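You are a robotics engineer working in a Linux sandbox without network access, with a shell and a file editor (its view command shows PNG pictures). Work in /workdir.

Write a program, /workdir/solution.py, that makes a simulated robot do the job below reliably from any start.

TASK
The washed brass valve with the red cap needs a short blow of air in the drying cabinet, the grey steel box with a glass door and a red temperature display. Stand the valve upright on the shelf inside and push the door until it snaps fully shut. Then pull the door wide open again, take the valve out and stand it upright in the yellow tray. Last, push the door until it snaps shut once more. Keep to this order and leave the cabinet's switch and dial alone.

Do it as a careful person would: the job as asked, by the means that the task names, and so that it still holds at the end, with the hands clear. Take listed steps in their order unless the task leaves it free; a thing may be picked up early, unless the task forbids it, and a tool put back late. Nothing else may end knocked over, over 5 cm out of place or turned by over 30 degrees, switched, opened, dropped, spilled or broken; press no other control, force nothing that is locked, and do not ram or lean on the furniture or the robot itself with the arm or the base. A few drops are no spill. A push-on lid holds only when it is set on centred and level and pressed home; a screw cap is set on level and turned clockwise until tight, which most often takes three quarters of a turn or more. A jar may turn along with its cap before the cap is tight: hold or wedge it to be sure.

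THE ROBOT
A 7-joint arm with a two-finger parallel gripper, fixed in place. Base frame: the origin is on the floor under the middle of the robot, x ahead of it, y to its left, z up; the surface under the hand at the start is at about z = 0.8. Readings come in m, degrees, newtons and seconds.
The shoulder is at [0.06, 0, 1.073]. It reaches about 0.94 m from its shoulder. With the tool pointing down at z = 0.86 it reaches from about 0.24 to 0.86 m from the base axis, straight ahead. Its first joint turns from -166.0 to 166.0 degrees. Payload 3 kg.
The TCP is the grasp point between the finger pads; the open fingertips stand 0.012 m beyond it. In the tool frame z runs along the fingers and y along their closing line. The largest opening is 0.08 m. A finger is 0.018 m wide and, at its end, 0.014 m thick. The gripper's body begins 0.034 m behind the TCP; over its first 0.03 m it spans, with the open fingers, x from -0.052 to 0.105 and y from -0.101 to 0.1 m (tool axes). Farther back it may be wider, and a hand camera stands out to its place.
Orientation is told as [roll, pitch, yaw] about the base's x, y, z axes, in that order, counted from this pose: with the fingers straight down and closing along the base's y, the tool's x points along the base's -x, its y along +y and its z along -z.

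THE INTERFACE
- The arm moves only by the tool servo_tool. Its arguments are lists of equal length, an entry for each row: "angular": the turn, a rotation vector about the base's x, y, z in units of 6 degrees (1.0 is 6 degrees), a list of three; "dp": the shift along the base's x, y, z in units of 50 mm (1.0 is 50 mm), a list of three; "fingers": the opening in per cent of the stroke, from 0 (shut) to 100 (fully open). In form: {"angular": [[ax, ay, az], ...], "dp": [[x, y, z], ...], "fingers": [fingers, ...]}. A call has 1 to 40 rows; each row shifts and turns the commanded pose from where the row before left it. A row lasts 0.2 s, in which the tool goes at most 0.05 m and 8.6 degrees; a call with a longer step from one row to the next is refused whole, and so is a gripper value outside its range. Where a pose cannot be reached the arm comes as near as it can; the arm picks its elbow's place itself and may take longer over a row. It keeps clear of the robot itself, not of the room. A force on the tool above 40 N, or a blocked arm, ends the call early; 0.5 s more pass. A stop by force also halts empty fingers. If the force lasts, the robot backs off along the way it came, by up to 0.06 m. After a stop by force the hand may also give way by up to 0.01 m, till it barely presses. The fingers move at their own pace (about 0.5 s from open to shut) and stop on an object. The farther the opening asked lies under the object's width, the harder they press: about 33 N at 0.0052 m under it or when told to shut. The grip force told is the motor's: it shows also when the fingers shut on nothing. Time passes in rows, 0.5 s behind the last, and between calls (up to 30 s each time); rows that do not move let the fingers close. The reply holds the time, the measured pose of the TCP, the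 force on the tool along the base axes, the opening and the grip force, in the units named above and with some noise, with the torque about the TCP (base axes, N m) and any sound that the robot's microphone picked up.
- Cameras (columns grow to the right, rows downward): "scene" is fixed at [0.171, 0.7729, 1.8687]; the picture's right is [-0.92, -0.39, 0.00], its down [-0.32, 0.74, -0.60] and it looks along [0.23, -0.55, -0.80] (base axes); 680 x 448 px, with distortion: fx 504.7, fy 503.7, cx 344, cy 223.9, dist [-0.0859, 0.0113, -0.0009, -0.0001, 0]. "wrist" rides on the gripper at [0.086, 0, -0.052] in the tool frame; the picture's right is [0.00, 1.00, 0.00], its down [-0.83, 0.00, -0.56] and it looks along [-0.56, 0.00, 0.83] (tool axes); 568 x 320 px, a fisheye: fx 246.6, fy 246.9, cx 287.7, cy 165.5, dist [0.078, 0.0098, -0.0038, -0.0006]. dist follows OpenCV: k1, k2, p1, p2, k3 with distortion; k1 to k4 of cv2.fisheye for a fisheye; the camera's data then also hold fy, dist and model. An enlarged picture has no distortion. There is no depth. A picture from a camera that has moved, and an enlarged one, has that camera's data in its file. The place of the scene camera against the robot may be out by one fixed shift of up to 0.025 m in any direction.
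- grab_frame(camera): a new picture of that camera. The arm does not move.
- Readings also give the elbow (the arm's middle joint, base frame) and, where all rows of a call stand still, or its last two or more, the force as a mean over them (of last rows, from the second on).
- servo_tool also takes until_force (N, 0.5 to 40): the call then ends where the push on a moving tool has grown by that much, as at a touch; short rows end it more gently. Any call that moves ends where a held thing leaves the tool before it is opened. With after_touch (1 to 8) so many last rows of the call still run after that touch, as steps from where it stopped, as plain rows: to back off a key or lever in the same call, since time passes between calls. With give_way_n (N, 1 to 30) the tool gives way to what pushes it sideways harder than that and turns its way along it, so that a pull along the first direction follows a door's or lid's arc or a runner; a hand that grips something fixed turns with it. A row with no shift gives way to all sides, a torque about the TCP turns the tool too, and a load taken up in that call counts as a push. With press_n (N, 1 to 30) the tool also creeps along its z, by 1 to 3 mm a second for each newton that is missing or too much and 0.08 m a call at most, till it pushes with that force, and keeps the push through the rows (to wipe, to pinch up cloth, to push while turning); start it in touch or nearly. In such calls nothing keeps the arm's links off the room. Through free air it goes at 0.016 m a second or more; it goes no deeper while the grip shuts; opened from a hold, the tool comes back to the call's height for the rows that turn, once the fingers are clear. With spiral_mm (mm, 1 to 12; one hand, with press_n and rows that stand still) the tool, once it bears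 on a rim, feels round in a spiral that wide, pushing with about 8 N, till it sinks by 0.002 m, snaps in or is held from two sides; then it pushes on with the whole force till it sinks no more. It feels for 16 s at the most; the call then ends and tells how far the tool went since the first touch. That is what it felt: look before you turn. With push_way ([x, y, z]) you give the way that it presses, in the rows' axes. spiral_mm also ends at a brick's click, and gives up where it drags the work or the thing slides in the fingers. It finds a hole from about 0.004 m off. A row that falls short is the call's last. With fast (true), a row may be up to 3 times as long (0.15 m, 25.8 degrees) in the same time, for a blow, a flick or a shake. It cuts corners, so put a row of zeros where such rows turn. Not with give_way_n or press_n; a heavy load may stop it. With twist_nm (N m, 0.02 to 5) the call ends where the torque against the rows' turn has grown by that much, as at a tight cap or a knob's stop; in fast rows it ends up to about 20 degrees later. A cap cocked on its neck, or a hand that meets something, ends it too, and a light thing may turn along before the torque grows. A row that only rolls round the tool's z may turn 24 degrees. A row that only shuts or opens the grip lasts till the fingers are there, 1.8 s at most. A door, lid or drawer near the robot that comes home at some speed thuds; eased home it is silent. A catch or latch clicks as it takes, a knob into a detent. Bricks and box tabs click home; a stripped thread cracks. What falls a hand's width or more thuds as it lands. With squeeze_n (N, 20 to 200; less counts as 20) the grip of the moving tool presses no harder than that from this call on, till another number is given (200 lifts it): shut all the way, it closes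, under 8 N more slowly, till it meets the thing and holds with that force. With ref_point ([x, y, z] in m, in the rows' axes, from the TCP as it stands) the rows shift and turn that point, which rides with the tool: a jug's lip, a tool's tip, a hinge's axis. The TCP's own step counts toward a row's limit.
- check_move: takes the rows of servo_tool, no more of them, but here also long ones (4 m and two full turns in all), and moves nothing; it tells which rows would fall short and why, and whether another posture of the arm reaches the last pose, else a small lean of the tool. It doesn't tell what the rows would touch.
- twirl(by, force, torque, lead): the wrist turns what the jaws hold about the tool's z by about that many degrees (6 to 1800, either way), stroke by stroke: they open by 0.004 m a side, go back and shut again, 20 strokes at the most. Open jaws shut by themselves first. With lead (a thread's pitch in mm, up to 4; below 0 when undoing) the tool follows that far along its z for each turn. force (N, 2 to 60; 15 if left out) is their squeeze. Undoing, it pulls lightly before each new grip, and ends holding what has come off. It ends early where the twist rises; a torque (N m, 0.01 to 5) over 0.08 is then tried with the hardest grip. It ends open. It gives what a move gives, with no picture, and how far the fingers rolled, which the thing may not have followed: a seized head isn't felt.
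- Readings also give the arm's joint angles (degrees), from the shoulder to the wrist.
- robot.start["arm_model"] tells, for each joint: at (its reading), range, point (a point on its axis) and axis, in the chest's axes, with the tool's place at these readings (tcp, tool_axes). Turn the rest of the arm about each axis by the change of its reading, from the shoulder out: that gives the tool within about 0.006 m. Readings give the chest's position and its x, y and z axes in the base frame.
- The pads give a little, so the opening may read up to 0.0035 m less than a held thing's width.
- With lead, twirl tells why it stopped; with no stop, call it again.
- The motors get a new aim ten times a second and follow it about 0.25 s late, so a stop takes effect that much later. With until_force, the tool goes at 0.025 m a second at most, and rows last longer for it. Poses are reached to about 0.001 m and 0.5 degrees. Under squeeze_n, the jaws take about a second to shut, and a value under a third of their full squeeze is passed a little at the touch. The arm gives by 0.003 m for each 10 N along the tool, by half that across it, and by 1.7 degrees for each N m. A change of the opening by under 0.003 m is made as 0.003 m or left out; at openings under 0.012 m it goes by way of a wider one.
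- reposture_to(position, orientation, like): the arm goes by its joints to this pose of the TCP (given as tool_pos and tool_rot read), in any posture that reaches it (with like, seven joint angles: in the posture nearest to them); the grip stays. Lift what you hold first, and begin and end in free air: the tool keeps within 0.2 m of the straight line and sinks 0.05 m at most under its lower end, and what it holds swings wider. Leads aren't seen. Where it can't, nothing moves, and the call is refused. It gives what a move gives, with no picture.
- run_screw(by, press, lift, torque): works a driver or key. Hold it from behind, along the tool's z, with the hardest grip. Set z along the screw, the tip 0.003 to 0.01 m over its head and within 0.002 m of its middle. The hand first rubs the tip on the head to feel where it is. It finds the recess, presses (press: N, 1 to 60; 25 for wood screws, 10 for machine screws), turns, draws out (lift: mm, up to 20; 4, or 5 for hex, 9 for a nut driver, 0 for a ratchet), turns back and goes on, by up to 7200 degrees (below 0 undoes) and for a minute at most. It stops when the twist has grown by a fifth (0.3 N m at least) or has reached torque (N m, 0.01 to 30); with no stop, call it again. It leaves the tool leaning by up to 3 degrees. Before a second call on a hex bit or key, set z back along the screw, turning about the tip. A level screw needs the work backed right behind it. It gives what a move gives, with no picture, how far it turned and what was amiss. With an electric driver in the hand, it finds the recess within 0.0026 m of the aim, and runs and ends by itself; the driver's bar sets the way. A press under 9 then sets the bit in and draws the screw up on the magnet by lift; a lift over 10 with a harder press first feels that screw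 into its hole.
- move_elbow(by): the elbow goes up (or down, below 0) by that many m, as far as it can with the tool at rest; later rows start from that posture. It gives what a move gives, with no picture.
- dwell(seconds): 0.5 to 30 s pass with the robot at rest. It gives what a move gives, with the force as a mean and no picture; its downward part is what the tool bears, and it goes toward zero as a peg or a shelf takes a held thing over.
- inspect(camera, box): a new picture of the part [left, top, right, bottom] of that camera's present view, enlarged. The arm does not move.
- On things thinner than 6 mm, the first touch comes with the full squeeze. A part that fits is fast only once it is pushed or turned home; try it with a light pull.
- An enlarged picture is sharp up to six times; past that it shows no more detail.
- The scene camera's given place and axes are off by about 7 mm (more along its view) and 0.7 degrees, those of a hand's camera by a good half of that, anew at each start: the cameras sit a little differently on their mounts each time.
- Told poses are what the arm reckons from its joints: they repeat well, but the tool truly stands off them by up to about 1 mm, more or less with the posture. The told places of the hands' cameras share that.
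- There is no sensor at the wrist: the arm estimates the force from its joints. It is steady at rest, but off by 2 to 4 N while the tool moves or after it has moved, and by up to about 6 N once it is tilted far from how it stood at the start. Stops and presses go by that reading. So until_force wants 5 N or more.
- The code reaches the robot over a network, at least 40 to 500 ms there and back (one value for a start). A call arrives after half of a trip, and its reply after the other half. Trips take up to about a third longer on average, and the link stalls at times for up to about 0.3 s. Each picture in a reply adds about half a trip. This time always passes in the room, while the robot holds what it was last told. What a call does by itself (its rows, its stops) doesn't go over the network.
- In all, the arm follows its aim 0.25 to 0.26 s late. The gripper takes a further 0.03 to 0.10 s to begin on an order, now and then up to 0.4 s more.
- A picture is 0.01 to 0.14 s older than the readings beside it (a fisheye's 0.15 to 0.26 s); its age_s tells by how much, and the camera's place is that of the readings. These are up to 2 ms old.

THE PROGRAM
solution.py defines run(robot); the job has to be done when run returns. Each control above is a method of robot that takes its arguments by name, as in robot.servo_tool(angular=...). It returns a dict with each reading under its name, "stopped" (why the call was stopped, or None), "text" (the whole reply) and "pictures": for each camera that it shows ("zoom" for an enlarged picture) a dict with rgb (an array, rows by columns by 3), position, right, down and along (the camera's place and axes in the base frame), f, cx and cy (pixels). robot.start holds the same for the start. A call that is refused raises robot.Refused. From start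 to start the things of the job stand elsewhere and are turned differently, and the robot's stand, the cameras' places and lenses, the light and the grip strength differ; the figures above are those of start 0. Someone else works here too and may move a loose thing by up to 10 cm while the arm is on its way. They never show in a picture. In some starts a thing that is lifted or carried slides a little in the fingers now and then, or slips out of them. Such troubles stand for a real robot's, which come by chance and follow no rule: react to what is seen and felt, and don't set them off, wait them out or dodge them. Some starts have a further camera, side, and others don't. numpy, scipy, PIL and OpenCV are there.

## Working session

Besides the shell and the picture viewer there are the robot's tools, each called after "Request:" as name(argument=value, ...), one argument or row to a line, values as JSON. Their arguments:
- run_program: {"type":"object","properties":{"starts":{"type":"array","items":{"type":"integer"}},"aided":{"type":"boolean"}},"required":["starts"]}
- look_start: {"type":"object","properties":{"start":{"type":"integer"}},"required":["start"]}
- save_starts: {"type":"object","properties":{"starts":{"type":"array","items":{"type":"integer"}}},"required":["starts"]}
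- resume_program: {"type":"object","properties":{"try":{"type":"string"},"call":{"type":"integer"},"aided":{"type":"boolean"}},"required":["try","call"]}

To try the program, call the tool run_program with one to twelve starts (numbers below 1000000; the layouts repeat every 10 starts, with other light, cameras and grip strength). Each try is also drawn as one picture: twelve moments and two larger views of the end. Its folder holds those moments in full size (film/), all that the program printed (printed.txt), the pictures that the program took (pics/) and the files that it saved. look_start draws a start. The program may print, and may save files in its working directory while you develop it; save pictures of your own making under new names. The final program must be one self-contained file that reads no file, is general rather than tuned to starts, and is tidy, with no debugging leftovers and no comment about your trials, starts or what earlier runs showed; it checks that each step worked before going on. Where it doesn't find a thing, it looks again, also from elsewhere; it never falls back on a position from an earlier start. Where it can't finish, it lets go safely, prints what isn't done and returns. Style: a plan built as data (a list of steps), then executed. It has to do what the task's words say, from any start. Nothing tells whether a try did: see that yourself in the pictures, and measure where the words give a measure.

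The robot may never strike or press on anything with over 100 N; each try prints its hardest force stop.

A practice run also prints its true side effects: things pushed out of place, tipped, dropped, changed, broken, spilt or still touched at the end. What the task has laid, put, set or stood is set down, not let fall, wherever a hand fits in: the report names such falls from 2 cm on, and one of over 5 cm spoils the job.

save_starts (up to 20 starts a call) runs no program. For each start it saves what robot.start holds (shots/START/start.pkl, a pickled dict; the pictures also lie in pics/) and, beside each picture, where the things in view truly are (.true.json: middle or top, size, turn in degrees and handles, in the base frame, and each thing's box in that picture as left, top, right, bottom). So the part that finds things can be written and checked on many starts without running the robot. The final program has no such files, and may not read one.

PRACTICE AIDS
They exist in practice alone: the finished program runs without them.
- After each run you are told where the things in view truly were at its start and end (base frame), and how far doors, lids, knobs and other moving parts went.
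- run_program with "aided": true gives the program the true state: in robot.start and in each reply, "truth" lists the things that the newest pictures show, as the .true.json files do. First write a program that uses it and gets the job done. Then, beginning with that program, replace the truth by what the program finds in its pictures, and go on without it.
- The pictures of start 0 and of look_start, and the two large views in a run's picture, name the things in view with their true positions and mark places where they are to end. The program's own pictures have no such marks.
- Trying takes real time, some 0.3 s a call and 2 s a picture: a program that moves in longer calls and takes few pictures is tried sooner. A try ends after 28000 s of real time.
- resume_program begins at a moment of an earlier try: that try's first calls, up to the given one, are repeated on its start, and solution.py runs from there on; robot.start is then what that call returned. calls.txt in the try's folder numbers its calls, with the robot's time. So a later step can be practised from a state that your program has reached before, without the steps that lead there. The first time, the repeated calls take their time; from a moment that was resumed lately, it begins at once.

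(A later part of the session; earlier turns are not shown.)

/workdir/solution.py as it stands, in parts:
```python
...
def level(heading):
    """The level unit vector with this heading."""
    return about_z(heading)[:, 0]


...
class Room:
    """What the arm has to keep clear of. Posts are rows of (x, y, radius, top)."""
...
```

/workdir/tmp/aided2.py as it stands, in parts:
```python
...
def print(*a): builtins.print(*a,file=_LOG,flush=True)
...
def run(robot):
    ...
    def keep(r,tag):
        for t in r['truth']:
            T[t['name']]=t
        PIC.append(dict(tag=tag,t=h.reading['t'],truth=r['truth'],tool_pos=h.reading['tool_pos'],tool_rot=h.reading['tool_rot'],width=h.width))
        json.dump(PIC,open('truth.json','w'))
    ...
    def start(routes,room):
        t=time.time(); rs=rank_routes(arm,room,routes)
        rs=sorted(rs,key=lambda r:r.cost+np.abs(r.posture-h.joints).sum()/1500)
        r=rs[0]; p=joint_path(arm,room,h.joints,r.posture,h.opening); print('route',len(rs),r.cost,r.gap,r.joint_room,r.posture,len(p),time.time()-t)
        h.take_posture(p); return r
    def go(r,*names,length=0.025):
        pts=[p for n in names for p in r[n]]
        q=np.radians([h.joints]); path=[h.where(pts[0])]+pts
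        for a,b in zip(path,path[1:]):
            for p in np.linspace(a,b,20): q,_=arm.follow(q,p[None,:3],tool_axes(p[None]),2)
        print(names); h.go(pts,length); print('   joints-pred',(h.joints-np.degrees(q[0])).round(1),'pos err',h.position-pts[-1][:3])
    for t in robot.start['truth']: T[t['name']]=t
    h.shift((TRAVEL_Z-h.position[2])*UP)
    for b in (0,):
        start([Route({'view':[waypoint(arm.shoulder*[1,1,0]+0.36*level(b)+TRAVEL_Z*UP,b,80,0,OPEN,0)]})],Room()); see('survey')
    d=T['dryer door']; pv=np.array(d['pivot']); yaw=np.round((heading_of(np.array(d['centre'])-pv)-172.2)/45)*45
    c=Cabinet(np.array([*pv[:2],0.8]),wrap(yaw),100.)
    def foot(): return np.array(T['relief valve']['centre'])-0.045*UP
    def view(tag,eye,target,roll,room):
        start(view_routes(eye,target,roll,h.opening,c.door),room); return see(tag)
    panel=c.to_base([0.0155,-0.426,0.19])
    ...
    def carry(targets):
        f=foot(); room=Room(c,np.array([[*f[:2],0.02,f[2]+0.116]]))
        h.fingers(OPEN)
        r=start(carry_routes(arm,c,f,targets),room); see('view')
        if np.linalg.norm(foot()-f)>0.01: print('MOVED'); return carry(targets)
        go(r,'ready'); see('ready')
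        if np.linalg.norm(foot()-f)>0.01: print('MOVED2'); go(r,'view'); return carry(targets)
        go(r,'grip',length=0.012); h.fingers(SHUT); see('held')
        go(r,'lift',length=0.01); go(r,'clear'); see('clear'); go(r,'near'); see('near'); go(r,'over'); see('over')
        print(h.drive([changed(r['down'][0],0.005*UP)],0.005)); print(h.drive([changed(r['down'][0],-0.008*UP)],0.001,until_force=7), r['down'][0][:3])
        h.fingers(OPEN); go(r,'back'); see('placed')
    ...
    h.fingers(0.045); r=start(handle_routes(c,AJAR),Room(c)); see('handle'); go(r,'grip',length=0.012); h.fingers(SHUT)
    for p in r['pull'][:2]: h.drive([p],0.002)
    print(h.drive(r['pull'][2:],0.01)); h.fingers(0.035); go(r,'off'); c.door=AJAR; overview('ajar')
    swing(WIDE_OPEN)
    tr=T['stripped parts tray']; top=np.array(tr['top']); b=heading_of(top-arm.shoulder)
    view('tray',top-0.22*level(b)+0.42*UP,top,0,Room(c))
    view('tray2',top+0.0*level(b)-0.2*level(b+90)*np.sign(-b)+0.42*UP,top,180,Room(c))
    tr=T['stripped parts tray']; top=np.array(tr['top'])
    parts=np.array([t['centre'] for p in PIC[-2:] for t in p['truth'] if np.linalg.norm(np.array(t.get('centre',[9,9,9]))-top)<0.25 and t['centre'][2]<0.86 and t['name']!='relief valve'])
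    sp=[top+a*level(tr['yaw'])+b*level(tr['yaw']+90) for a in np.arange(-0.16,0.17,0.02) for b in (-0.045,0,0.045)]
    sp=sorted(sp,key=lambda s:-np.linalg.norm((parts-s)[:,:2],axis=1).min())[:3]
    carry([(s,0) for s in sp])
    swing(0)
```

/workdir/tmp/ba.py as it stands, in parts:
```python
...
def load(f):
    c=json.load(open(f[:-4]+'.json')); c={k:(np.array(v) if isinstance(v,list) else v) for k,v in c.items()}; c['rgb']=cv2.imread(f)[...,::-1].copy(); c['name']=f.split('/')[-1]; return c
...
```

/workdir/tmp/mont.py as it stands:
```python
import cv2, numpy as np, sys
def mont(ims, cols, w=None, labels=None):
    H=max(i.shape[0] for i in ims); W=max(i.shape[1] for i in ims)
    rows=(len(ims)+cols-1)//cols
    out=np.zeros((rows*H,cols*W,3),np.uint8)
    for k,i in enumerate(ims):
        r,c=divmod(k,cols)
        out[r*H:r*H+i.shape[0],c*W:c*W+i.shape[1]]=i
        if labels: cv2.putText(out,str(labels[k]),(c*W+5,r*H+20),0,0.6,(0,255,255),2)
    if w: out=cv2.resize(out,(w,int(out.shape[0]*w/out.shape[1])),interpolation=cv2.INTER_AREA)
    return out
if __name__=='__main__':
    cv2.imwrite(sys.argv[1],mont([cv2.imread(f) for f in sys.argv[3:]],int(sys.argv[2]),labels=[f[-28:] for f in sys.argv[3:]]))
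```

```bash
cd /workdir && python3 - <<'E'
s=open('tmp/aided2.py').read()
s=s.replace("            T[t['name']]=t\n","            if t['name']!='stripped parts tray' or 'top' in t: T[t['name']]=t\n")
s=s.replace("    for t in robot.start['truth']: T[t['name']]=t\n","    keep(robot.start,'start')\n")
s=s.replace("and t['name']!='relief valve'])","and t['name'] not in('relief valve','stripped parts tray')])")
s=s.replace("sp=sorted(sp,key=lambda s:-np.linalg.norm((parts-s)[:,:2],axis=1).min())[:3]\n    carry([(s,0) for s in sp])","""ps=np.array([[*(np.array(t['centre'][:2])+k*(t['size'][0]-t['size'][1])/2*level(t['yaw'])[:2]),t['size'][1]/2,t['foot_top_z'][1]] for p in PIC[-2:] for t in p['truth'] if t['name'].split()[0] in('used','valve','shaft') for k in(-1,0,1)])
    POSTS[0]=np.unique(ps.round(3),axis=0); fr=[(np.linalg.norm(ps[:,:2]-s[:2],axis=1)-ps[:,2]).min() for s in sp]
    sp=[(sp[k],0.5*np.exp(-(fr[k]-0.03)/0.015)) for k in np.argsort(fr)[::-1][:14] if fr[k]>0.03]; print(sp)
    carry(sp)""")
s=s.replace("room=Room(c,np.array([[*f[:2],0.02,f[2]+0.116]]))","room=Room(c,np.array([[*f[:2],0.02,f[2]+0.116]]),POSTS[0])").replace("PIC=[]\n","PIC=[]; POSTS=[np.empty((0,4))]\n")
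open('tmp/aided2.py','w').write(s)
E
cat src/{a_head,b_plan,c_routes,d_hand}.py tmp/aided2.py > solution.py; grep -vE "^  t |like" runs/006_start100/log.txt | cut -c1-200 | head -90; python3 - <<'E'
import json
P=json.load(open('/workdir/runs/006_start100/truth.json'))
print([p['tag'] for p in P]); 
for t in P[-1]['truth']: print(t)
E
```

```text
route 2356 0.03425646541014895 0.0739384453504027 56.582082476230184 [ 35.2947 -41.6465 -20.2648 117.4179 -16.5168  92.5048  16.604 ] 3 0.37299013137817383
   truth survey [([0.45, 0.294, 0.845], 0, None, 5.0), ([0.309, 0.472, 0.98], None, 100.0, None), ([0.909, -0.004, 0.804], None, None, -22.0)]
route 1955 0.6099196133173707 0.090494310601486 39.33850128307123 [-14.4905  22.7265 -20.9845  72.7892  81.3358 112.23    79.6615] 3 0.46832847595214844
   truth top [([0.45, 0.294, 0.845], 0, None, 5.0), ([0.309, 0.472, 0.98], None, 100.0, None), ([0.909, -0.004, 0.804], None, None, -22.0)]
route 3088 0.14996475125562872 0.114825532706066 35.9711932480934 [ 12.5628  14.0499 -17.4708  65.9712  11.1286  98.9665 -76.0727] 2 0.3672659397125244
   truth right [([0.45, 0.294, 0.845], 0, None, 5.0), ([0.309, 0.472, 0.98], None, 100.0, None), ([0.909, -0.004, 0.804], None, None, -22.0)]
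route 3166 0.02614895295768223 0.07093683862686158 62.31336335452275 [ 61.7925 -27.6655 -16.5248 111.6866  -9.3656  88.5968  15.3953] 2 0.3888697624206543
   truth left [([0.45, 0.294, 0.845], 0, None, 5.0), ([0.309, 0.472, 0.98], None, 100.0, None), ([0.909, -0.004, 0.804], None, None, -22.0)]
route 238 0.8076916150412943 0.024002900719642638 17.621258069979312 [ 24.2327  14.0447 -17.9644 131.898   71.5793  89.4144  32.234 ] 2 1.031935453414917
   truth view [([0.45, 0.294, 0.845], 0, None, 5.0), ([0.309, 0.472, 0.98], None, 100.0, None), ([0.909, -0.004, 0.804], None, None, -22.0)]
('ready',)
   joints-pred [-0.8  0.1  0.7 -0.1 -0.3  0.2 -0.2] pos err [-0.0001 -0.0002 -0.0005]
   truth ready [([0.45, 0.294, 0.845], 0, None, 5.0), ([0.309, 0.472, 0.98], None, 100.0, None), ([0.909, -0.004, 0.804], None, None, -22.0)]
('grip',)
   joints-pred [-0.6  0.1  0.5 -0.1 -0.2  0.1 -0.2] pos err [-0.0004 -0.0005  0.0002]
   truth held [([0.45, 0.294, 0.845], 0, None, 5.0), ([0.309, 0.472, 0.98], None, 100.0, None), ([0.909, -0.004, 0.804], None, None, -22.0)]
('lift',)
   joints-pred [-0.3  0.2  0.1 -0.1 -0.2  0.2 -0.3] pos err [-0.0004 -0.0003 -0.0008]
('clear',)
   joints-pred [-0.7  0.2  0.7 -0.1 -0.1  0.1 -0.1] pos err [ 0.0001  0.0002 -0.0004]
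   truth clear [([0.45, 0.295, 0.94], 0, None, 5.0), ([0.309, 0.472, 0.98], None, 100.0, None), ([0.909, -0.004, 0.804], None, None, -22.0)]
('near',)
   joints-pred [-1.1  0.1  0.9  0.   0.3  0.3 -0.9] pos err [ 0.0003 -0.0005 -0.001 ]
   truth near [([0.569, 0.396, 0.953], 0, None, -50.0), ([0.309, 0.472, 0.98], None, 100.0, None), ([0.909, -0.004, 0.804], None, None, -22.0)]
('over',)
   joints-pred [ 1.2 -0.1 -1.6  0.4  0.5  0.8 -0.1] pos err [-0.0004 -0.0006 -0.0008]
   truth over [([0.653, 0.526, 0.954], 0, None, -50.0), ([0.309, 0.472, 0.98], None, 100.0, None), ([0.909, -0.004, 0.804], None, None, -22.0)]
None
stopped in row 10: the force on the tool changed by as much as was asked; the commanded pose now lies on the row's line, as far along as the tool got [0.6519 0.5238 0.9575]
('back',)
   joints-pred [-0.8 -0.1  0.9  0.   0.2 -0.4 -0.5] pos err [-0.0009 -0.0002 -0.    ]
   truth placed [([0.654, 0.526, 0.931], 0, None, -50.0), ([0.309, 0.472, 0.98], None, 100.0, None), ([0.909, -0.004, 0.804], None, None, -22.0)]
route 1933 0.7716518315536889 0.01699998426437378 33.9596454832414 [ 69.1107 -20.0009   5.8466 121.5777   2.0442  78.3338  -1.7822] 4 1.8670220375061035
('ready',)
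   joints-pred [-0.6  0.1  0.5 -0.1  0.   0.1 -0. ] pos err [0.0006 0.0003 0.0004]
None
   x [-0.0297 -0.319   0.3446] F -1.1313708498984758
   x [-0.0274 -0.3186  0.3447] F -1.909188309203678
   x [-0.0264 -0.3189  0.3445] F 0.7778174593052025
   x [-0.0252 -0.319   0.3447] F 5.020458146424488
   x [-0.0242 -0.3192  0.3447] F 9.82878425849301
   x [-0.0231 -0.319   0.3445] F 13.576450198781714
   x [-0.0215 -0.3193  0.3447] F 14.919953083036152
   x [-0.0196 -0.3191  0.3445] F 14.071424945612296
   x [-0.0168 -0.3193  0.3448] F 13.222896808188437
   x [-0.0154 -0.3193  0.3447] F 14.354267658086915
   x [-0.0143 -0.3193  0.345 ] F 16.68772003600252
   x [-0.0138 -0.3194  0.345 ] F 23.475945135393378
   x [-0.0138 -0.3194  0.345 ] F 33.09259735953042
('off',)
   joints-pred [-0.4  0.   0.8 -0.2 -0.2  0.2 -0. ] pos err [-0.0005  0.0009 -0.    ]
route 3242 0.024954929764113266 0.0709145166873932 63.218939641666594 [ 63.5045 -26.6548 -17.0343 110.7811  -8.2888  90.2391   8.8648] 2 0.3807950019836426
   truth door0 [([0.654, 0.526, 0.931], 0, None, -50.0), ([0.588, 0.458, 0.98], None, -0.0, None), ([0.909, -0.004, 0.804], None, None, -22.0)]
route 1313 1.251584913706545 0.02004382210969925 18.106270023630124 [ 44.0621   5.6643 -27.0161 130.8872 115.9145  43.2848  43.3018] 3 0.8489511013031006
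   truth handle [([0.654, 0.526, 0.931], 0, None, -50.0), ([0.588, 0.458, 0.98], None, -0.0, None), ([0.909, -0.004, 0.804], None, None, -22.0), ([0.909, -0.004, 0.812], 0, None, -22.0)]
('grip',)
   joints-pred [-0.9 -0.   0.9 -0.2 -0.8 -0.   0.2] pos err [ 0.0002  0.0004 -0.0001]
None
('off',)
   joints-pred [-0.5  0.1  0.4  0.1 -0.3  0.6  0.2] pos err [0.0001 0.0003 0.0002]
route 3242 0.01732252326444687 0.08935321354866028 63.3582442866868 [ 71.7232 -27.9895 -22.686  110.6418 -11.4175  90.8553  11.7617] 3 0.4724400043487549
   truth ajar [([0.654, 0.526, 0.931], 0, None, -50.0), ([0.526, 0.414, 0.98], None, 23.9, None), ([0.909, -0.004, 0.804], None, None, -22.0)]
route 1851 0.6269215125922947 0.022000009298324585 35.10389088167853 [ 47.3018  17.1151 -22.7647  79.1414   6.567   85.0392  -3.8327] 2 1.1668787002563477
('ready',)
   joints-pred [-0.5  0.1  0.6 -0.2 -0.1  0.1  0. ] pos err [ 0.0004  0.0002 -0.0007]
('sweep',)
   joints-pred [-0.9 -0.   0.9  0.1  0.  -0.2  0. ] pos err [-0.0004  0.0001 -0.0001]
('off',)
   joints-pred [ 0.9 -0.1 -0.6  0.3 -0.5 -0.4  0.5] pos err [ 0.0001  0.0004 -0.0007]
route 3241 0.02161829708207413 0.07602132344245911 63.2538976407085 [ 65.886  -26.9937 -18.6957 110.7461  -9.1735  90.3932   9.6841] 2 0.3313028812408447
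   truth door100 [([0.654, 0.526, 0.931], 0, None, -50.0), ([0.307, 0.475, 0.98], None, 101.2, None), ([0.909, -0.004, 0.804], None, None, -22.0)]
route 3794 0.3856156136574222 0.17285707890987395 53.20365548654274 [ 12.3191  15.922  -15.0174  83.2037   4.1454  80.9897  -2.5575] 2 0.33220410346984863
   truth tray [([0.654, 0.526, 0.931], 0, None, -50.0), ([0.307, 0.475, 0.98], None, 101.2, None), ([0.909, -0.004, 0.804], None, None, -22.0), ([0.909, -0.004, 0.812], 0, None, -22.0)]
route 2971 0.7161595372917997 0.23126773834228515 31.28843968616414 [-32.0307  42.7132  18.4854  61.2884  42.6856  72.3033  87.6875] 2 0.3827483654022217
   truth tray2 [([0.654, 0.526, 0.931], 0, None, -50.0), ([0.307, 0.475, 0.98], None, 101.2, None), ([0.909, -0.004, 0.804], None, None, -22.0), ([0.909, -0.004, 0.812], 0, None, -22.0)]
['survey', 'top', 'top_zoom', 'right', 'right_zoom', 'left', 'left_zoom', 'view', 'ready', 'held', 'clear', 'near', 'over', 'placed', 'door0', 'handle', 'ajar', 'door100', 'tray', 'tray2']
{'name': 'relief valve', 'centre': [0.654, 0.526, 0.931], 'size': [0.034, 0.034, 0.09], 'yaw': -50.0, 'tilt': 0, 'foot_top_z': [0.886, 0.976]}
{'name': 'drying shelf', 'top': [0.693, 0.566, 0.886], 'size': [0.28, 0.24], 'yaw': -45.0}
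{'name': 'dryer door', 'centre': [0.307, 0.475, 0.98], 'handles': [[0.151, 0.428, 0.98]], 'moves': 'turns', 'axis': [0.0, 0.0, -1.0], 'pivot': [0.455, 0.582, 0.805], 'now': 101.2, 'shut_open': [0.0, 110.0]}
{'name': 'stripped parts tray', 'top': [0.909, -0.004, 0.804], 'size': [0.444, 0.204], 'yaw': -22.0}
{'name': 'used valve ball', 'centre': [0.788, -0.008, 0.826], 'size': [0.054, 0.054, 0.044], 'yaw': 158.0, 'tilt': 0, 'foot_top_z': [0.804, 0.847]}
{'name': 'valve disc', 'centre': [0.89, -0.05, 0.812], 'size': [0.054, 0.054, 0.016], 'yaw': 158.0, 'tilt': 0, 'foot_top_z': [0.804, 0.82]}
{'name': 'used valve ball', 'centre': [0.723, 0.018, 0.826], 'size': [0.054, 0.054, 0.044], 'yaw': 158.0, 'tilt': 0, 'foot_top_z': [0.804, 0.847]}
{'name': 'stripped parts tray', 'centre': [0.909, -0.004, 0.812], 'size': [0.46, 0.22, 0.025], 'yaw': -22.0, 'tilt': 0, 'foot_top_z': [0.8, 0.825]}
{'name': 'shaft key', 'centre': [1.012, -0.121, 0.812], 'size': [0.09, 0.016, 0.016], 'yaw': -22.0, 'tilt': 0, 'foot_top_z': [0.804, 0.82]}
{'name': 'valve disc', 'centre': [0.92, 0.024, 0.812], 'size': [0.054, 0.054, 0.016], 'yaw': 158.0, 'tilt': 0, 'foot_top_z': [0.804, 0.82]}
{'name': 'shaft key', 'centre': [1.027, -0.084, 0.812], 'size': [0.09, 0.016, 0.016], 'yaw': -22.0, 'tilt': 0, 'foot_top_z': [0.804, 0.82]}
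{'name': 'used rack piston', 'centre': [0.83, 0.082, 0.837], 'size': [0.06, 0.06, 0.066], 'yaw': 158.0, 'tilt': 0, 'foot_top_z': [0.804, 0.87]}
{'name': 'used rack piston', 'centre': [0.761, 0.111, 0.837], 'size': [0.06, 0.06, 0.066], 'yaw': 158.0, 'tilt': 0, 'foot_top_z': [0.804, 0.87]}
{'name': 'dryer heat dial', 'centre': [0.759, 0.284, 1.01], 'handles': [[0.754, 0.279, 1.01]], 'moves': 'turns', 'axis': [0.71, 0.71, 0.0], 'pivot': [0.768, 0.293, 1.01], 'now': 0.0, 'shut_open': [0.0, 120.0]}
```

```bash
cd /workdir && python3 tmp/mont.py tmp/a.png 3 $(ls runs/006_start100/pics/*_wrist.png | sed -n '2,5p;13,30p')
```

```text
(no output)
```

View /workdir/tmp/a.png

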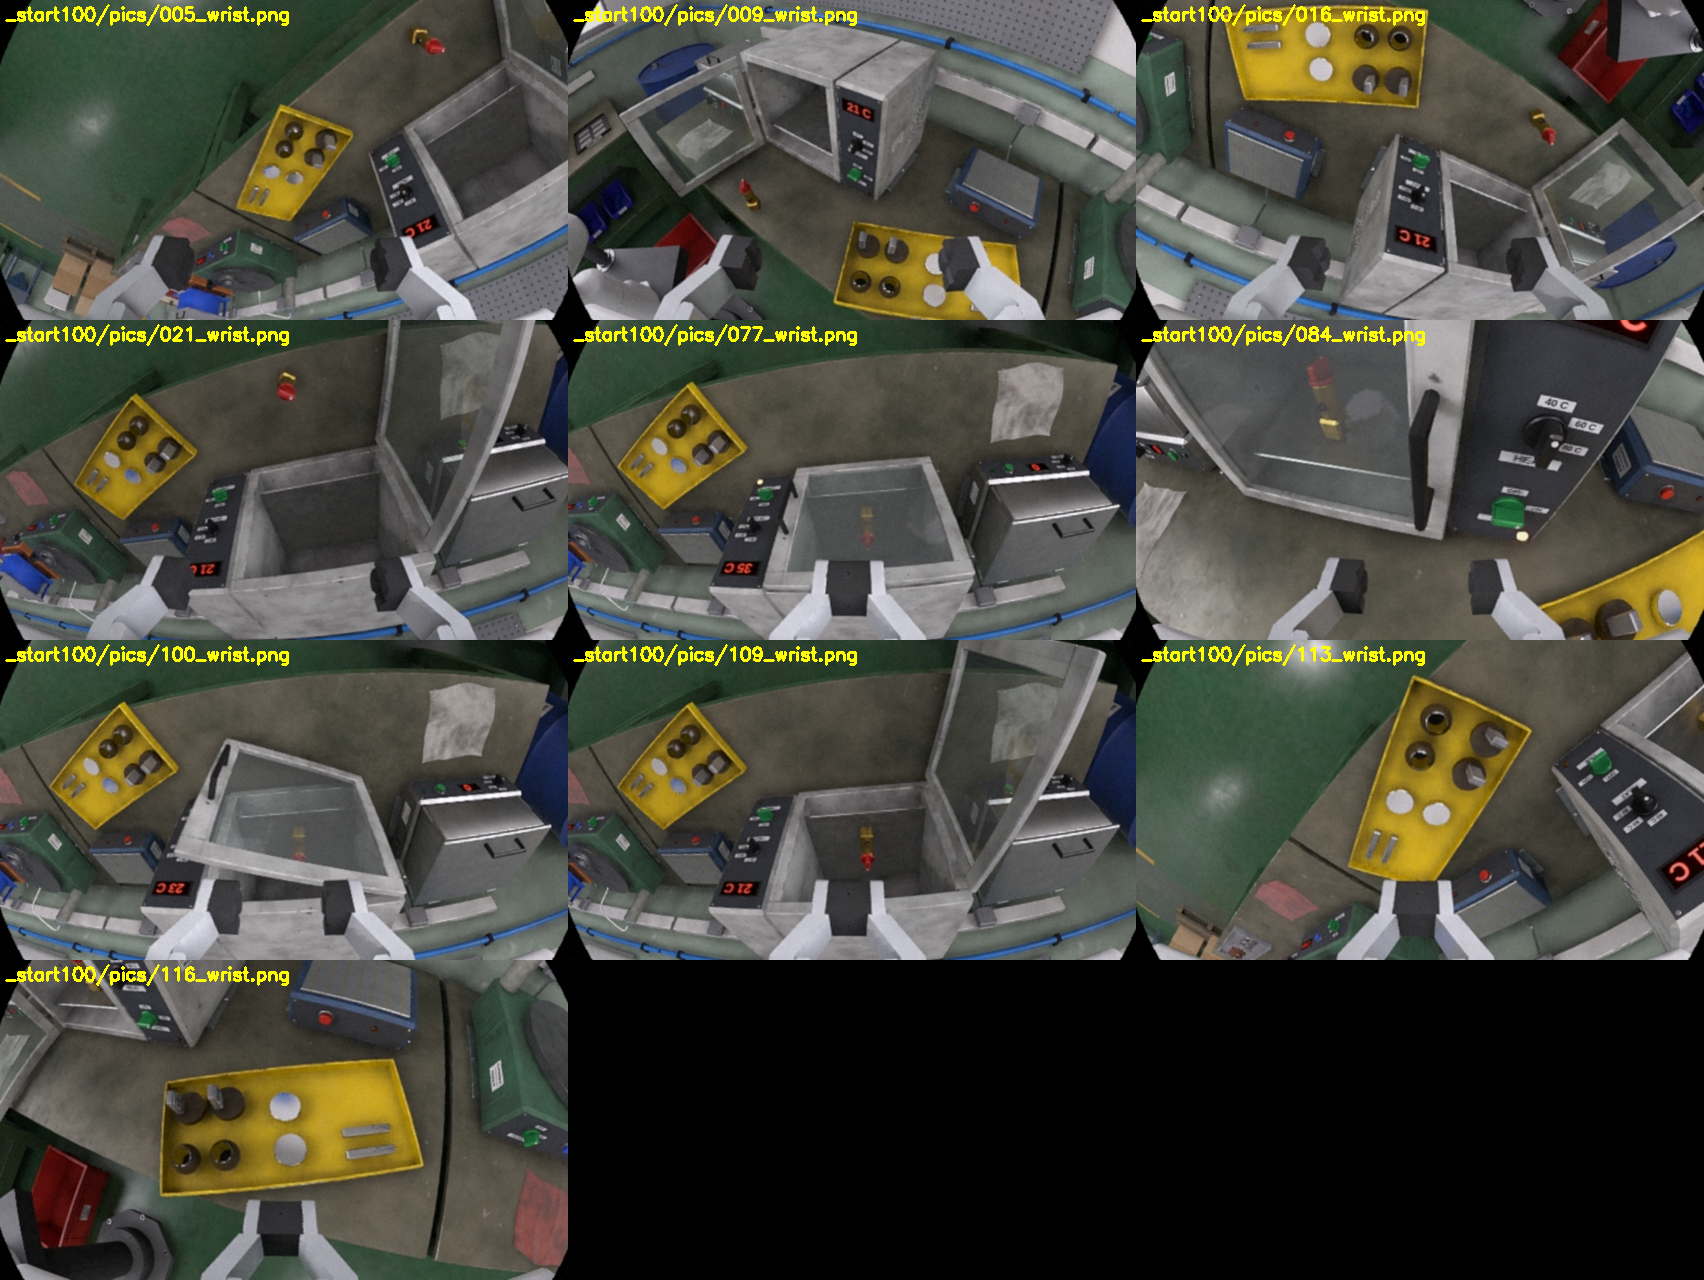

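Request:
run_program(
  starts=[110,101,102,103,104,105,106,107,108,109],
  aided=true,
)

```text
start 110: the program crashed; ended at 172 s after 108 calls; force stops 0; side effects: red relief tipped; picture: runs/007_start110/film.png
truly, at the start (base frame, m): relief valve middle [0.45, 0.294, 0.845], turned 5.0 degrees; drying shelf top [0.693, 0.566, 0.886], turned -45.0 degrees; dryer door middle [0.309, 0.472, 0.98], turned to 100.0 degrees (shut 0.0, open 110.0); stripped parts tray top [0.909, -0.004, 0.804], turned -22.0 degrees; bath start button middle [0.319, 0.743, 0.86], slid to -0.0 (shut 0.0, open 0.004); setting cap middle [0.45, 0.294, 0.903], turned to 0.0 degrees (shut 0.0, open 180.0); shop rag middle [0.17, 0.67, 0.801], its own corners [[0.315, 0.685, 0.801], [0.167, 0.809, 0.806], [0.038, 0.662, 0.801], [0.186, 0.536, 0.801]], 100% lying open
truly, at the end (base frame, m): relief valve middle [0.713, 0.54, 0.903], turned -74.0 degrees; drying shelf top [0.693, 0.566, 0.886], turned -45.0 degrees; dryer door middle [0.307, 0.475, 0.98], turned to 101.1 degrees (shut 0.0, open 110.0); stripped parts tray top [0.909, -0.004, 0.804], turned -22.0 degrees; setting cap middle [0.769, 0.556, 0.903], turned to 2.3 degrees (shut 0.0, open 180.0); dryer heat dial middle [0.759, 0.284, 1.01], turned to 0.0 degrees (shut 0.0, open 120.0); fan switch middle [0.759, 0.284, 0.9], turned to 90.0 degrees (shut 0.0, open 90.0)
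truly, parts that move: dryer door turns from 0 (shut) to 110 (open) degrees: 100 at the start, -0 to 101.1 on the way, 101.1 at the end; bath start button slides from 0 (shut) to 4 (open) mm: -0 at the start, -0 to -0 on the way, -0 at the end; setting cap turns from 0 (shut) to 180 (open) degrees: 0 at the start, 0 to 2.3 on the way, 2.3 at the end; dryer heat dial turns from 0 (shut) to 120 (open) degrees: 0 at the start, 0 to 0 on the way, 0 at the end; fan switch turns from 0 (shut) to 90 (open) degrees: 90 at the start, 90 to 90 on the way, 90 at the end; coil button slides from 0 (shut) to 4 (open) mm: -0 at the start, -0 to -0 on the way, -0 at the end
Traceback (most recent call last):
  File "solution.py", line 817, in run
    carry(sp)
    ~~~~~^^^^
  File "solution.py", line 786, in carry
    go(r,'lift',length=0.01); go(r,'clear'); see('clear'); go(r,'near'); see('near'); go(r,'over'); see('over')
                              ~~^^^^^^^^^^^
  File "solution.py", line 764, in go
    print(names); h.go(pts,length); print('   joints-pred',(h.joints-np.degrees(q[0])).round(1),'pos err',h.position-pts[-1][:3])
                  ~~~~^^^^^^^^^^^^
  File "solution.py", line 697, in go
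    raise Trouble(f"the hand did not get through ({stopped or 'it fell short'})")
<run_path>.Trouble: the hand did not get through (stopped in row 1: the held thing left the tool; the commanded pose is now the measured one)

start 101: the program crashed; ended at 42 s after 32 calls; force stops 0; side effects: red relief tipped; picture: runs/007_start101/film.png
truly, at the start (base frame, m): relief valve middle [0.507, -0.067, 0.845], turned -131.0 degrees; drying shelf top [0.778, -0.269, 0.886], turned -135.0 degrees; dryer door middle [0.684, 0.115, 0.98], turned to 100.0 degrees (shut 0.0, open 110.0); stripped parts tray top [0.289, -0.39, 0.804], turned -135.0 degrees; setting cap middle [0.507, -0.067, 0.903], turned to 0.0 degrees (shut 0.0, open 180.0); used valve ball middle [0.381, -0.227, 0.826], turned 45.0 degrees; dryer heat dial middle [0.496, -0.335, 1.01], turned to 0.0 degrees (shut 0.0, open 120.0)
truly, at the end (base frame, m): relief valve middle [0.488, -0.16, 0.817], turned -17.0 degrees; drying shelf top [0.778, -0.269, 0.886], turned -135.0 degrees; dryer door middle [0.684, 0.115, 0.98], turned to 100.0 degrees (shut 0.0, open 110.0); stripped parts tray top [0.289, -0.39, 0.804], turned -135.0 degrees; setting cap middle [0.471, -0.214, 0.816], turned to 0.2 degrees (shut 0.0, open 180.0); used valve ball middle [0.381, -0.227, 0.826], turned 45.0 degrees; dryer heat dial middle [0.496, -0.335, 1.01], turned to 0.0 degrees (shut 0.0, open 120.0); fan switch middle [0.496, -0.335, 0.9], turned to 90.0 degrees (shut 0.0, open 90.0); used rack piston middle [0.452, -0.298, 0.837], turned 45.0 degrees; used valve ball middle [0.332, -0.277, 0.826], turned 45.0 degrees; used rack piston middle [0.399, -0.351, 0.837], turned 45.0 degrees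; valve disc middle [0.254, -0.354, 0.812], turned 45.0 degrees; stripped parts tray middle [0.289, -0.39, 0.812], turned -135.0 degrees; valve disc middle [0.31, -0.411, 0.812], turned 45.0 degrees
truly, parts that move: dryer door turns from 0 (shut) to 110 (open) degrees: 100 at the start, 100 to 100 on the way, 100 at the end; setting cap turns from 0 (shut) to 180 (open) degrees: 0 at the start, 0 to 0.2 on the way, 0.2 at the end; dryer heat dial turns from 0 (shut) to 120 (open) degrees: 0 at the start, 0 to 0 on the way, 0 at the end; fan switch turns from 0 (shut) to 90 (open) degrees: 90 at the start, 90 to 90 on the way, 90 at the end
Traceback (most recent call last):
  File "solution.py", line 802, in run
    carry([(c.to_base(SHELF_SPOT),0)])
    ~~~~~^^^^^^^^^^^^^^^^^^^^^^^^^^^^^
  File "solution.py", line 786, in carry
    go(r,'lift',length=0.01); go(r,'clear'); see('clear'); go(r,'near'); see('near'); go(r,'over'); see('over')
                                                           ~~^^^^^^^^^^
  File "solution.py", line 764, in go
    print(names); h.go(pts,length); print('   joints-pred',(h.joints-np.degrees(q[0])).round(1),'pos err',h.position-pts[-1][:3])
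                  ~~~~^^^^^^^^^^^^
  File "solution.py", line 697, in go
    raise Trouble(f"the hand did not get through ({stopped or 'it fell short'})")
<run_path>.Trouble: the hand did not get through (stopped in row 1: the held thing left the tool; the commanded pose is now the measured one)

start 102: the program crashed; ended at 243 s after 120 calls; force stops 0; side effects: none; picture: runs/007_start102/film.png
truly, at the start (base frame, m): relief valve middle [0.383, 0.363, 0.845], turned -142.0 degrees; drying shelf top [0.622, 0.636, 0.886], turned -45.0 degrees; dryer door middle [0.238, 0.543, 0.98], turned to 100.0 degrees (shut 0.0, open 110.0); stripped parts tray top [0.82, 0.033, 0.804], turned 150.0 degrees; setting cap middle [0.383, 0.363, 0.903], turned to 0.0 degrees (shut 0.0, open 180.0); dryer heat dial middle [0.688, 0.355, 1.01], turned to 0.0 degrees (shut 0.0, open 120.0)
truly, at the end (base frame, m): relief valve middle [0.694, 0.056, 0.849], turned -171.0 degrees; drying shelf top [0.622, 0.636, 0.886], turned -45.0 degrees; dryer door middle [0.236, 0.546, 0.98], turned to 101.1 degrees (shut 0.0, open 110.0); stripped parts tray top [0.82, 0.033, 0.804], turned 150.0 degrees; dryer heat dial middle [0.688, 0.355, 1.01], turned to 0.0 degrees (shut 0.0, open 120.0)
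truly, parts that move: dryer door turns from 0 (shut) to 110 (open) degrees: 100 at the start, -0 to 101.1 on the way, 101.1 at the end; setting cap turns from 0 (shut) to 180 (open) degrees: 0 at the start, 0 to 0 on the way, 0 at the end; dryer heat dial turns from 0 (shut) to 120 (open) degrees: 0 at the start, 0 to 0 on the way, 0 at the end; fan switch turns from 0 (shut) to 90 (open) degrees: 90 at the start, 90 to 90 on the way, 90 at the end; bath start button slides from 0 (shut) to 4 (open) mm: -0 at the start, -0 to -0 on the way, -0 at the end; coil button slides from 0 (shut) to 4 (open) mm: -0 at the start, -0 to -0 on the way, -0 at the end
Traceback (most recent call last):
  File "solution.py", line 818, in run
    swing(0)
    ~~~~~^^^
  File "solution.py", line 791, in swing
    r=start(edge_routes(arm,c,goal),Room(c))
  File "solution.py", line 758, in start
    h.take_posture(p); return r
    ~~~~~~~~~~~~~~^^^
  File "solution.py", line 713, in take_posture
    self.take_posture([a, (a + b) / 2, b])
    ~~~~~~~~~~~~~~~~~^^^^^^^^^^^^^^^^^^^^^
  File "solution.py", line 725, in take_posture
    raise Trouble(f"the arm did not reach a posture ({stopped})")
<run_path>.Trouble: the arm did not reach a posture (None)

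start 103: the program crashed; ended at 49 s after 34 calls; force stops 0; side effects: red relief tipped; picture: runs/007_start103/film.png
truly, at the start (base frame, m): relief valve middle [0.523, -0.112, 0.845], turned -80.0 degrees; drying shelf top [0.849, -0.339, 0.886], turned -135.0 degrees; dryer door middle [0.755, 0.044, 0.98], turned to 100.0 degrees (shut 0.0, open 110.0); stripped parts tray top [0.284, -0.461, 0.804], turned 48.0 degrees; dryer heat dial middle [0.567, -0.406, 1.01], turned to 0.0 degrees (shut 0.0, open 120.0); shaft key middle [0.401, -0.377, 0.812], turned 48.0 degrees; valve disc middle [0.262, -0.441, 0.812], turned -132.0 degrees; stripped parts tray middle [0.284, -0.461, 0.812], turned 48.0 degrees; shaft key middle [0.43, -0.404, 0.812], turned 48.0 degrees; setting cap middle [0.523, -0.112, 0.903], turned to 0.0 degrees (shut 0.0, open 180.0); valve disc middle [0.321, -0.495, 0.812], turned -132.0 degrees; fan switch middle [0.567, -0.406, 0.9], turned to 90.0 degrees (shut 0.0, open 90.0); used rack piston middle [0.177, -0.505, 0.837], turned -132.0 degrees; used valve ball middle [0.247, -0.576, 0.826], turned -132.0 degrees; used rack piston middle [0.126, -0.561, 0.837], turned -132.0 degrees
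truly, at the end (base frame, m): relief valve middle [0.736, -0.214, 0.845], turned -68.0 degrees; drying shelf top [0.849, -0.339, 0.886], turned -135.0 degrees; dryer door middle [0.755, 0.044, 0.98], turned to 100.0 degrees (shut 0.0, open 110.0); stripped parts tray top [0.284, -0.461, 0.804], turned 48.0 degrees; setting cap middle [0.75, -0.25, 0.887], turned to -0.0 degrees (shut 0.0, open 180.0); dryer heat dial middle [0.567, -0.406, 1.01], turned to 0.0 degrees (shut 0.0, open 120.0); fan switch middle [0.567, -0.406, 0.9], turned to 90.0 degrees (shut 0.0, open 90.0); shaft key middle [0.43, -0.404, 0.812], turned 48.0 degrees; shaft key middle [0.401, -0.377, 0.812], turned 48.0 degrees; bath start button middle [1.026, 0.035, 0.86], slid to -0.0 (shut 0.0, open 0.004)
truly, parts that move: dryer door turns from 0 (shut) to 110 (open) degrees: 100 at the start, 100 to 100 on the way, 100 at the end; dryer heat dial turns from 0 (shut) to 120 (open) degrees: 0 at the start, 0 to 0 on the way, 0 at the end; setting cap turns from 0 (shut) to 180 (open) degrees: 0 at the start, 0 to 0 on the way, -0 at the end; fan switch turns from 0 (shut) to 90 (open) degrees: 90 at the start, 90 to 90 on the way, 90 at the end; bath start button slides from 0 (shut) to 4 (open) mm: -0 at the start, -0 to -0 on the way, -0 at the end
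Traceback (most recent call last):
  File "solution.py", line 802, in run
    carry([(c.to_base(SHELF_SPOT),0)])
    ~~~~~^^^^^^^^^^^^^^^^^^^^^^^^^^^^^
  File "solution.py", line 786, in carry
    go(r,'lift',length=0.01); go(r,'clear'); see('clear'); go(r,'near'); see('near'); go(r,'over'); see('over')
                                                           ~~^^^^^^^^^^
  File "solution.py", line 764, in go
    print(names); h.go(pts,length); print('   joints-pred',(h.joints-np.degrees(q[0])).round(1),'pos err',h.position-pts[-1][:3])
                  ~~~~^^^^^^^^^^^^
  File "solution.py", line 697, in go
    raise Trouble(f"the hand did not get through ({stopped or 'it fell short'})")
<run_path>.Trouble: the hand did not get through (stopped in row 8: the held thing left the tool; the commanded pose is now the measured one)

start 104: the program ran to its end; ended at 268 s after 143 calls; force stops 0; side effects: none; picture: runs/007_start104/film.png
truly, at the start (base frame, m): relief valve middle [0.578, -0.013, 0.845], turned -167.0 degrees; drying shelf top [0.813, -0.234, 0.886], turned -135.0 degrees; dryer door middle [0.72, 0.15, 0.98], turned to 100.0 degrees (shut 0.0, open 110.0); stripped parts tray top [0.19, -0.407, 0.804], turned 39.0 degrees; setting cap middle [0.578, -0.013, 0.903], turned to 0.0 degrees (shut 0.0, open 180.0); dryer heat dial middle [0.531, -0.3, 1.01], turned to 0.0 degrees (shut 0.0, open 120.0)
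truly, at the end (base frame, m): relief valve middle [0.287, -0.271, 0.849], turned 129.0 degrees; drying shelf top [0.813, -0.234, 0.886], turned -135.0 degrees; dryer door middle [0.705, -0.129, 0.98], turned to -0.0 degrees (shut 0.0, open 110.0); stripped parts tray top [0.19, -0.407, 0.804], turned 39.0 degrees
truly, parts that move: dryer door turns from 0 (shut) to 110 (open) degrees: 100 at the start, 0 to 101 on the way, -0 at the end; setting cap turns from 0 (shut) to 180 (open) degrees: 0 at the start, 0 to 0 on the way, 0 at the end; dryer heat dial turns from 0 (shut) to 120 (open) degrees: 0 at the start, 0 to 0 on the way, 0 at the end; fan switch turns from 0 (shut) to 90 (open) degrees: 90 at the start, 90 to 90 on the way, 90 at the end; bath start button slides from 0 (shut) to 4 (open) mm: -0 at the start, -0 to -0 on the way, -0 at the end; coil button slides from 0 (shut) to 4 (open) mm: -0 at the start, -0 to -0 on the way, -0 at the end

start 105: the program crashed; ended at 171 s after 108 calls; force stops 0; side effects: red relief tipped; picture: runs/007_start105/film.png
truly, at the start (base frame, m): relief valve middle [0.467, 0.111, 0.845], turned 132.0 degrees; drying shelf top [0.74, 0.26, 0.886], turned -90.0 degrees; dryer door middle [0.402, 0.465, 0.98], turned to 100.0 degrees (shut 0.0, open 110.0); stripped parts tray top [0.495, -0.398, 0.804], turned -55.0 degrees; setting cap middle [0.467, 0.111, 0.903], turned to 0.0 degrees (shut 0.0, open 180.0); dryer heat dial middle [0.588, 0.014, 1.01], turned to 0.0 degrees (shut 0.0, open 120.0); fan switch middle [0.588, 0.014, 0.9], turned to 90.0 degrees (shut 0.0, open 90.0)
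truly, at the end (base frame, m): relief valve middle [0.435, -0.047, 0.817], turned 38.0 degrees; dryer door middle [0.403, 0.468, 0.98], turned to 101.0 degrees (shut 0.0, open 110.0); stripped parts tray top [0.495, -0.398, 0.804], turned -55.0 degrees; dryer heat dial middle [0.588, 0.014, 1.01], turned to 0.0 degrees (shut 0.0, open 120.0); fan switch middle [0.588, 0.014, 0.9], turned to 90.0 degrees (shut 0.0, open 90.0); setting cap middle [0.399, -0.002, 0.816], turned to 0.9 degrees (shut 0.0, open 180.0); used rack piston middle [0.432, -0.222, 0.837], turned 125.0 degrees; used rack piston middle [0.475, -0.283, 0.837], turned 125.0 degrees; used valve ball middle [0.35, -0.28, 0.826], turned 125.0 degrees; used valve ball middle [0.391, -0.337, 0.826], turned 125.0 degrees; coil button middle [0.711, -0.31, 0.853], slid to -0.0 (shut 0.0, open 0.004); valve disc middle [0.52, -0.381, 0.812], turned 125.0 degrees; stripped parts tray middle [0.495, -0.398, 0.812], turned -55.0 degrees; valve disc middle [0.454, -0.427, 0.812], turned 125.0 degrees
truly, parts that move: dryer door turns from 0 (shut) to 110 (open) degrees: 100 at the start, 0 to 101 on the way, 101 at the end; setting cap turns from 0 (shut) to 180 (open) degrees: 0 at the start, 0 to 1.1 on the way, 0.9 at the end; dryer heat dial turns from 0 (shut) to 120 (open) degrees: 0 at the start, 0 to 0 on the way, 0 at the end; fan switch turns from 0 (shut) to 90 (open) degrees: 90 at the start, 90 to 90 on the way, 90 at the end; bath start button slides from 0 (shut) to 4 (open) mm: -0 at the start, -0 to -0 on the way, -0 at the end; coil button slides from 0 (shut) to 4 (open) mm: -0 at the start, -0 to -0 on the way, -0 at the end; plate switch turns from 0 (shut) to 90 (open) degrees: 0 at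 the start, 0 to 0 on the way, 0 at the end
Traceback (most recent call last):
  File "solution.py", line 817, in run
    carry(sp)
    ~~~~~^^^^
  File "solution.py", line 786, in carry
    go(r,'lift',length=0.01); go(r,'clear'); see('clear'); go(r,'near'); see('near'); go(r,'over'); see('over')
                                                           ~~^^^^^^^^^^
  File "solution.py", line 764, in go
    print(names); h.go(pts,length); print('   joints-pred',(h.joints-np.degrees(q[0])).round(1),'pos err',h.position-pts[-1][:3])
                  ~~~~^^^^^^^^^^^^
  File "solution.py", line 697, in go
    raise Trouble(f"the hand did not get through ({stopped or 'it fell short'})")
<run_path>.Trouble: the hand did not get through (stopped in row 14: the held thing left the tool; the commanded pose is now the measured one)

start 106: the program ran to its end; ended at 219 s after 141 calls; force stops 0; side effects: none; picture: runs/007_start106/film.png
truly, at the start (base frame, m): relief valve middle [0.512, 0.226, 0.845], turned 24.0 degrees; drying shelf top [0.693, 0.566, 0.886], turned -45.0 degrees; dryer door middle [0.309, 0.472, 0.98], turned to 100.0 degrees (shut 0.0, open 110.0); stripped parts tray top [0.92, -0.074, 0.804], turned 137.0 degrees; setting cap middle [0.512, 0.226, 0.903], turned to 0.0 degrees (shut 0.0, open 180.0)
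truly, at the end (base frame, m): relief valve middle [0.801, -0.023, 0.849], turned -19.0 degrees; drying shelf top [0.693, 0.566, 0.886], turned -45.0 degrees; dryer door middle [0.588, 0.458, 0.98], turned to -0.0 degrees (shut 0.0, open 110.0); stripped parts tray top [0.92, -0.074, 0.804], turned 137.0 degrees
truly, parts that move: dryer door turns from 0 (shut) to 110 (open) degrees: 100 at the start, 0 to 101.1 on the way, -0 at the end; setting cap turns from 0 (shut) to 180 (open) degrees: 0 at the start, 0 to 0 on the way, 0 at the end; dryer heat dial turns from 0 (shut) to 120 (open) degrees: 0 at the start, 0 to 0 on the way, 0 at the end; fan switch turns from 0 (shut) to 90 (open) degrees: 90 at the start, 90 to 90 on the way, 90 at the end; bath start button slides from 0 (shut) to 4 (open) mm: -0 at the start, -0 to -0 on the way, -0 at the end; coil button slides from 0 (shut) to 4 (open) mm: -0 at the start, -0 to -0 on the way, -0 at the end

start 107: the program ran to its end; ended at 247 s after 141 calls; force stops 0; side effects: none; picture: runs/007_start107/film.png
truly, at the start (base frame, m): relief valve middle [0.302, 0.497, 0.845], turned 129.0 degrees; drying shelf top [0.622, 0.636, 0.886], turned -45.0 degrees; dryer door middle [0.238, 0.543, 0.98], turned to 100.0 degrees (shut 0.0, open 110.0); stripped parts tray top [0.779, 0.094, 0.804], turned 141.0 degrees; setting cap middle [0.302, 0.497, 0.903], turned to 0.0 degrees (shut 0.0, open 180.0); bath start button middle [0.248, 0.814, 0.86], slid to -0.0 (shut 0.0, open 0.004)
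truly, at the end (base frame, m): relief valve middle [0.657, 0.134, 0.849], turned -18.0 degrees; drying shelf top [0.622, 0.636, 0.886], turned -45.0 degrees; dryer door middle [0.517, 0.528, 0.98], turned to -0.0 degrees (shut 0.0, open 110.0); stripped parts tray top [0.779, 0.094, 0.804], turned 141.0 degrees
truly, parts that move: dryer door turns from 0 (shut) to 110 (open) degrees: 100 at the start, -0 to 101.2 on the way, -0 at the end; setting cap turns from 0 (shut) to 180 (open) degrees: 0 at the start, 0 to 0 on the way, 0 at the end; bath start button slides from 0 (shut) to 4 (open) mm: -0 at the start, -0 to -0 on the way, -0 at the end; dryer heat dial turns from 0 (shut) to 120 (open) degrees: 0 at the start, 0 to 0 on the way, 0 at the end; fan switch turns from 0 (shut) to 90 (open) degrees: 90 at the start, 90 to 90 on the way, 90 at the end; coil button slides from 0 (shut) to 4 (open) mm: -0 at the start, -0 to -0 on the way, -0 at the end

start 108: the program ran to its end; ended at 221 s after 141 calls; force stops 0; side effects: none; picture: runs/007_start108/film.png
truly, at the start (base frame, m): relief valve middle [0.488, 0.379, 0.845], turned 102.0 degrees; drying shelf top [0.622, 0.636, 0.886], turned -45.0 degrees; dryer door middle [0.238, 0.543, 0.98], turned to 100.0 degrees (shut 0.0, open 110.0); stripped parts tray top [0.912, 0.003, 0.804], turned -56.0 degrees; setting cap middle [0.488, 0.379, 0.903], turned to 0.0 degrees (shut 0.0, open 180.0); dryer heat dial middle [0.688, 0.355, 1.01], turned to 0.0 degrees (shut 0.0, open 120.0); fan switch middle [0.688, 0.355, 0.9], turned to 90.0 degrees (shut 0.0, open 90.0)
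truly, at the end (base frame, m): relief valve middle [0.945, -0.047, 0.849], turned 87.0 degrees; drying shelf top [0.622, 0.636, 0.886], turned -45.0 degrees; dryer door middle [0.517, 0.528, 0.98], turned to -0.0 degrees (shut 0.0, open 110.0); stripped parts tray top [0.912, 0.003, 0.804], turned -56.0 degrees
truly, parts that move: dryer door turns from 0 (shut) to 110 (open) degrees: 100 at the start, 0 to 100.9 on the way, -0 at the end; setting cap turns from 0 (shut) to 180 (open) degrees: 0 at the start, 0 to 0 on the way, 0 at the end; dryer heat dial turns from 0 (shut) to 120 (open) degrees: 0 at the start, 0 to 0 on the way, 0 at the end; fan switch turns from 0 (shut) to 90 (open) degrees: 90 at the start, 90 to 90 on the way, 90 at the end; bath start button slides from 0 (shut) to 4 (open) mm: -0 at the start, -0 to -0 on the way, -0 at the end; bath lid turns from 0 (shut) to 95 (open) degrees: -0 at the start, -0 to -0 on the way, -0 at the end; coil button slides from 0 (shut) to 4 (open) mm: -0 at the start, -0 to -0 on the way, -0 at the end; plate switch turns from 0 (shut) to 90 (open) degrees: 0 at the start, 0 to 0 on the way, 0 at the end

start 109: the program crashed; ended at 175 s after 108 calls; force stops 0; side effects: red relief tipped; picture: runs/007_start109/film.png
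truly, at the start (base frame, m): relief valve middle [0.371, 0.306, 0.845], turned -135.0 degrees; drying shelf top [0.74, 0.26, 0.886], turned -90.0 degrees; dryer door middle [0.402, 0.465, 0.98], turned to 100.0 degrees (shut 0.0, open 110.0); stripped parts tray top [0.494, -0.302, 0.804], turned -111.0 degrees; dryer heat dial middle [0.588, 0.014, 1.01], turned to 0.0 degrees (shut 0.0, open 120.0); fan switch middle [0.588, 0.014, 0.9], turned to 90.0 degrees (shut 0.0, open 90.0); setting cap middle [0.371, 0.306, 0.903], turned to 0.0 degrees (shut 0.0, open 180.0); used valve ball middle [0.512, -0.116, 0.826], turned 69.0 degrees; used valve ball middle [0.487, -0.181, 0.826], turned 69.0 degrees; used rack piston middle [0.605, -0.152, 0.837], turned 69.0 degrees
truly, at the end (base frame, m): relief valve middle [0.527, 0.018, 0.817], turned -163.0 degrees; drying shelf top [0.74, 0.26, 0.886], turned -90.0 degrees; dryer door middle [0.403, 0.469, 0.98], turned to 101.2 degrees (shut 0.0, open 110.0); stripped parts tray top [0.494, -0.302, 0.804], turned -111.0 degrees; dryer heat dial middle [0.588, 0.014, 1.01], turned to 0.0 degrees (shut 0.0, open 120.0); fan switch middle [0.588, 0.014, 0.9], turned to 90.0 degrees (shut 0.0, open 90.0); setting cap middle [0.544, -0.037, 0.816], turned to 0.1 degrees (shut 0.0, open 180.0); used valve ball middle [0.512, -0.116, 0.826], turned 69.0 degrees; used rack piston middle [0.605, -0.152, 0.837], turned 69.0 degrees; used valve ball middle [0.487, -0.181, 0.826], turned 69.0 degrees; used rack piston middle [0.578, -0.222, 0.837], turned 69.0 degrees; valve disc middle [0.447, -0.284, 0.812], turned 69.0 degrees; stripped parts tray middle [0.494, -0.302, 0.812], turned -111.0 degrees; valve disc middle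 [0.522, -0.313, 0.812], turned 69.0 degrees; coil button middle [0.71, -0.31, 0.853], slid to -0.0 (shut 0.0, open 0.004)
truly, parts that move: dryer door turns from 0 (shut) to 110 (open) degrees: 100 at the start, -0 to 101.2 on the way, 101.2 at the end; dryer heat dial turns from 0 (shut) to 120 (open) degrees: 0 at the start, 0 to 0 on the way, 0 at the end; fan switch turns from 0 (shut) to 90 (open) degrees: 90 at the start, 90 to 90 on the way, 90 at the end; setting cap turns from 0 (shut) to 180 (open) degrees: 0 at the start, 0 to 0.1 on the way, 0.1 at the end; bath start button slides from 0 (shut) to 4 (open) mm: -0 at the start, -0 to -0 on the way, -0 at the end; plate switch turns from 0 (shut) to 90 (open) degrees: 0 at the start, 0 to 0 on the way, 0 at the end; coil button slides from 0 (shut) to 4 (open) mm: -0 at the start, -0 to -0 on the way, -0 at the end
Traceback (most recent call last):
  File "solution.py", line 817, in run
    carry(sp)
    ~~~~~^^^^
  File "solution.py", line 786, in carry
    go(r,'lift',length=0.01); go(r,'clear'); see('clear'); go(r,'near'); see('near'); go(r,'over'); see('over')
                                                           ~~^^^^^^^^^^
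  File "solution.py", line 764, in go
    print(names); h.go(pts,length); print('   joints-pred',(h.joints-np.degrees(q[0])).round(1),'pos err',h.position-pts[-1][:3])
                  ~~~~^^^^^^^^^^^^
  File "solution.py", line 697, in go
    raise Trouble(f"the hand did not get through ({stopped or 'it fell short'})")
<run_path>.Trouble: the hand did not get through (stopped in row 9: the held thing left the tool; the commanded pose is now the measured one)
```

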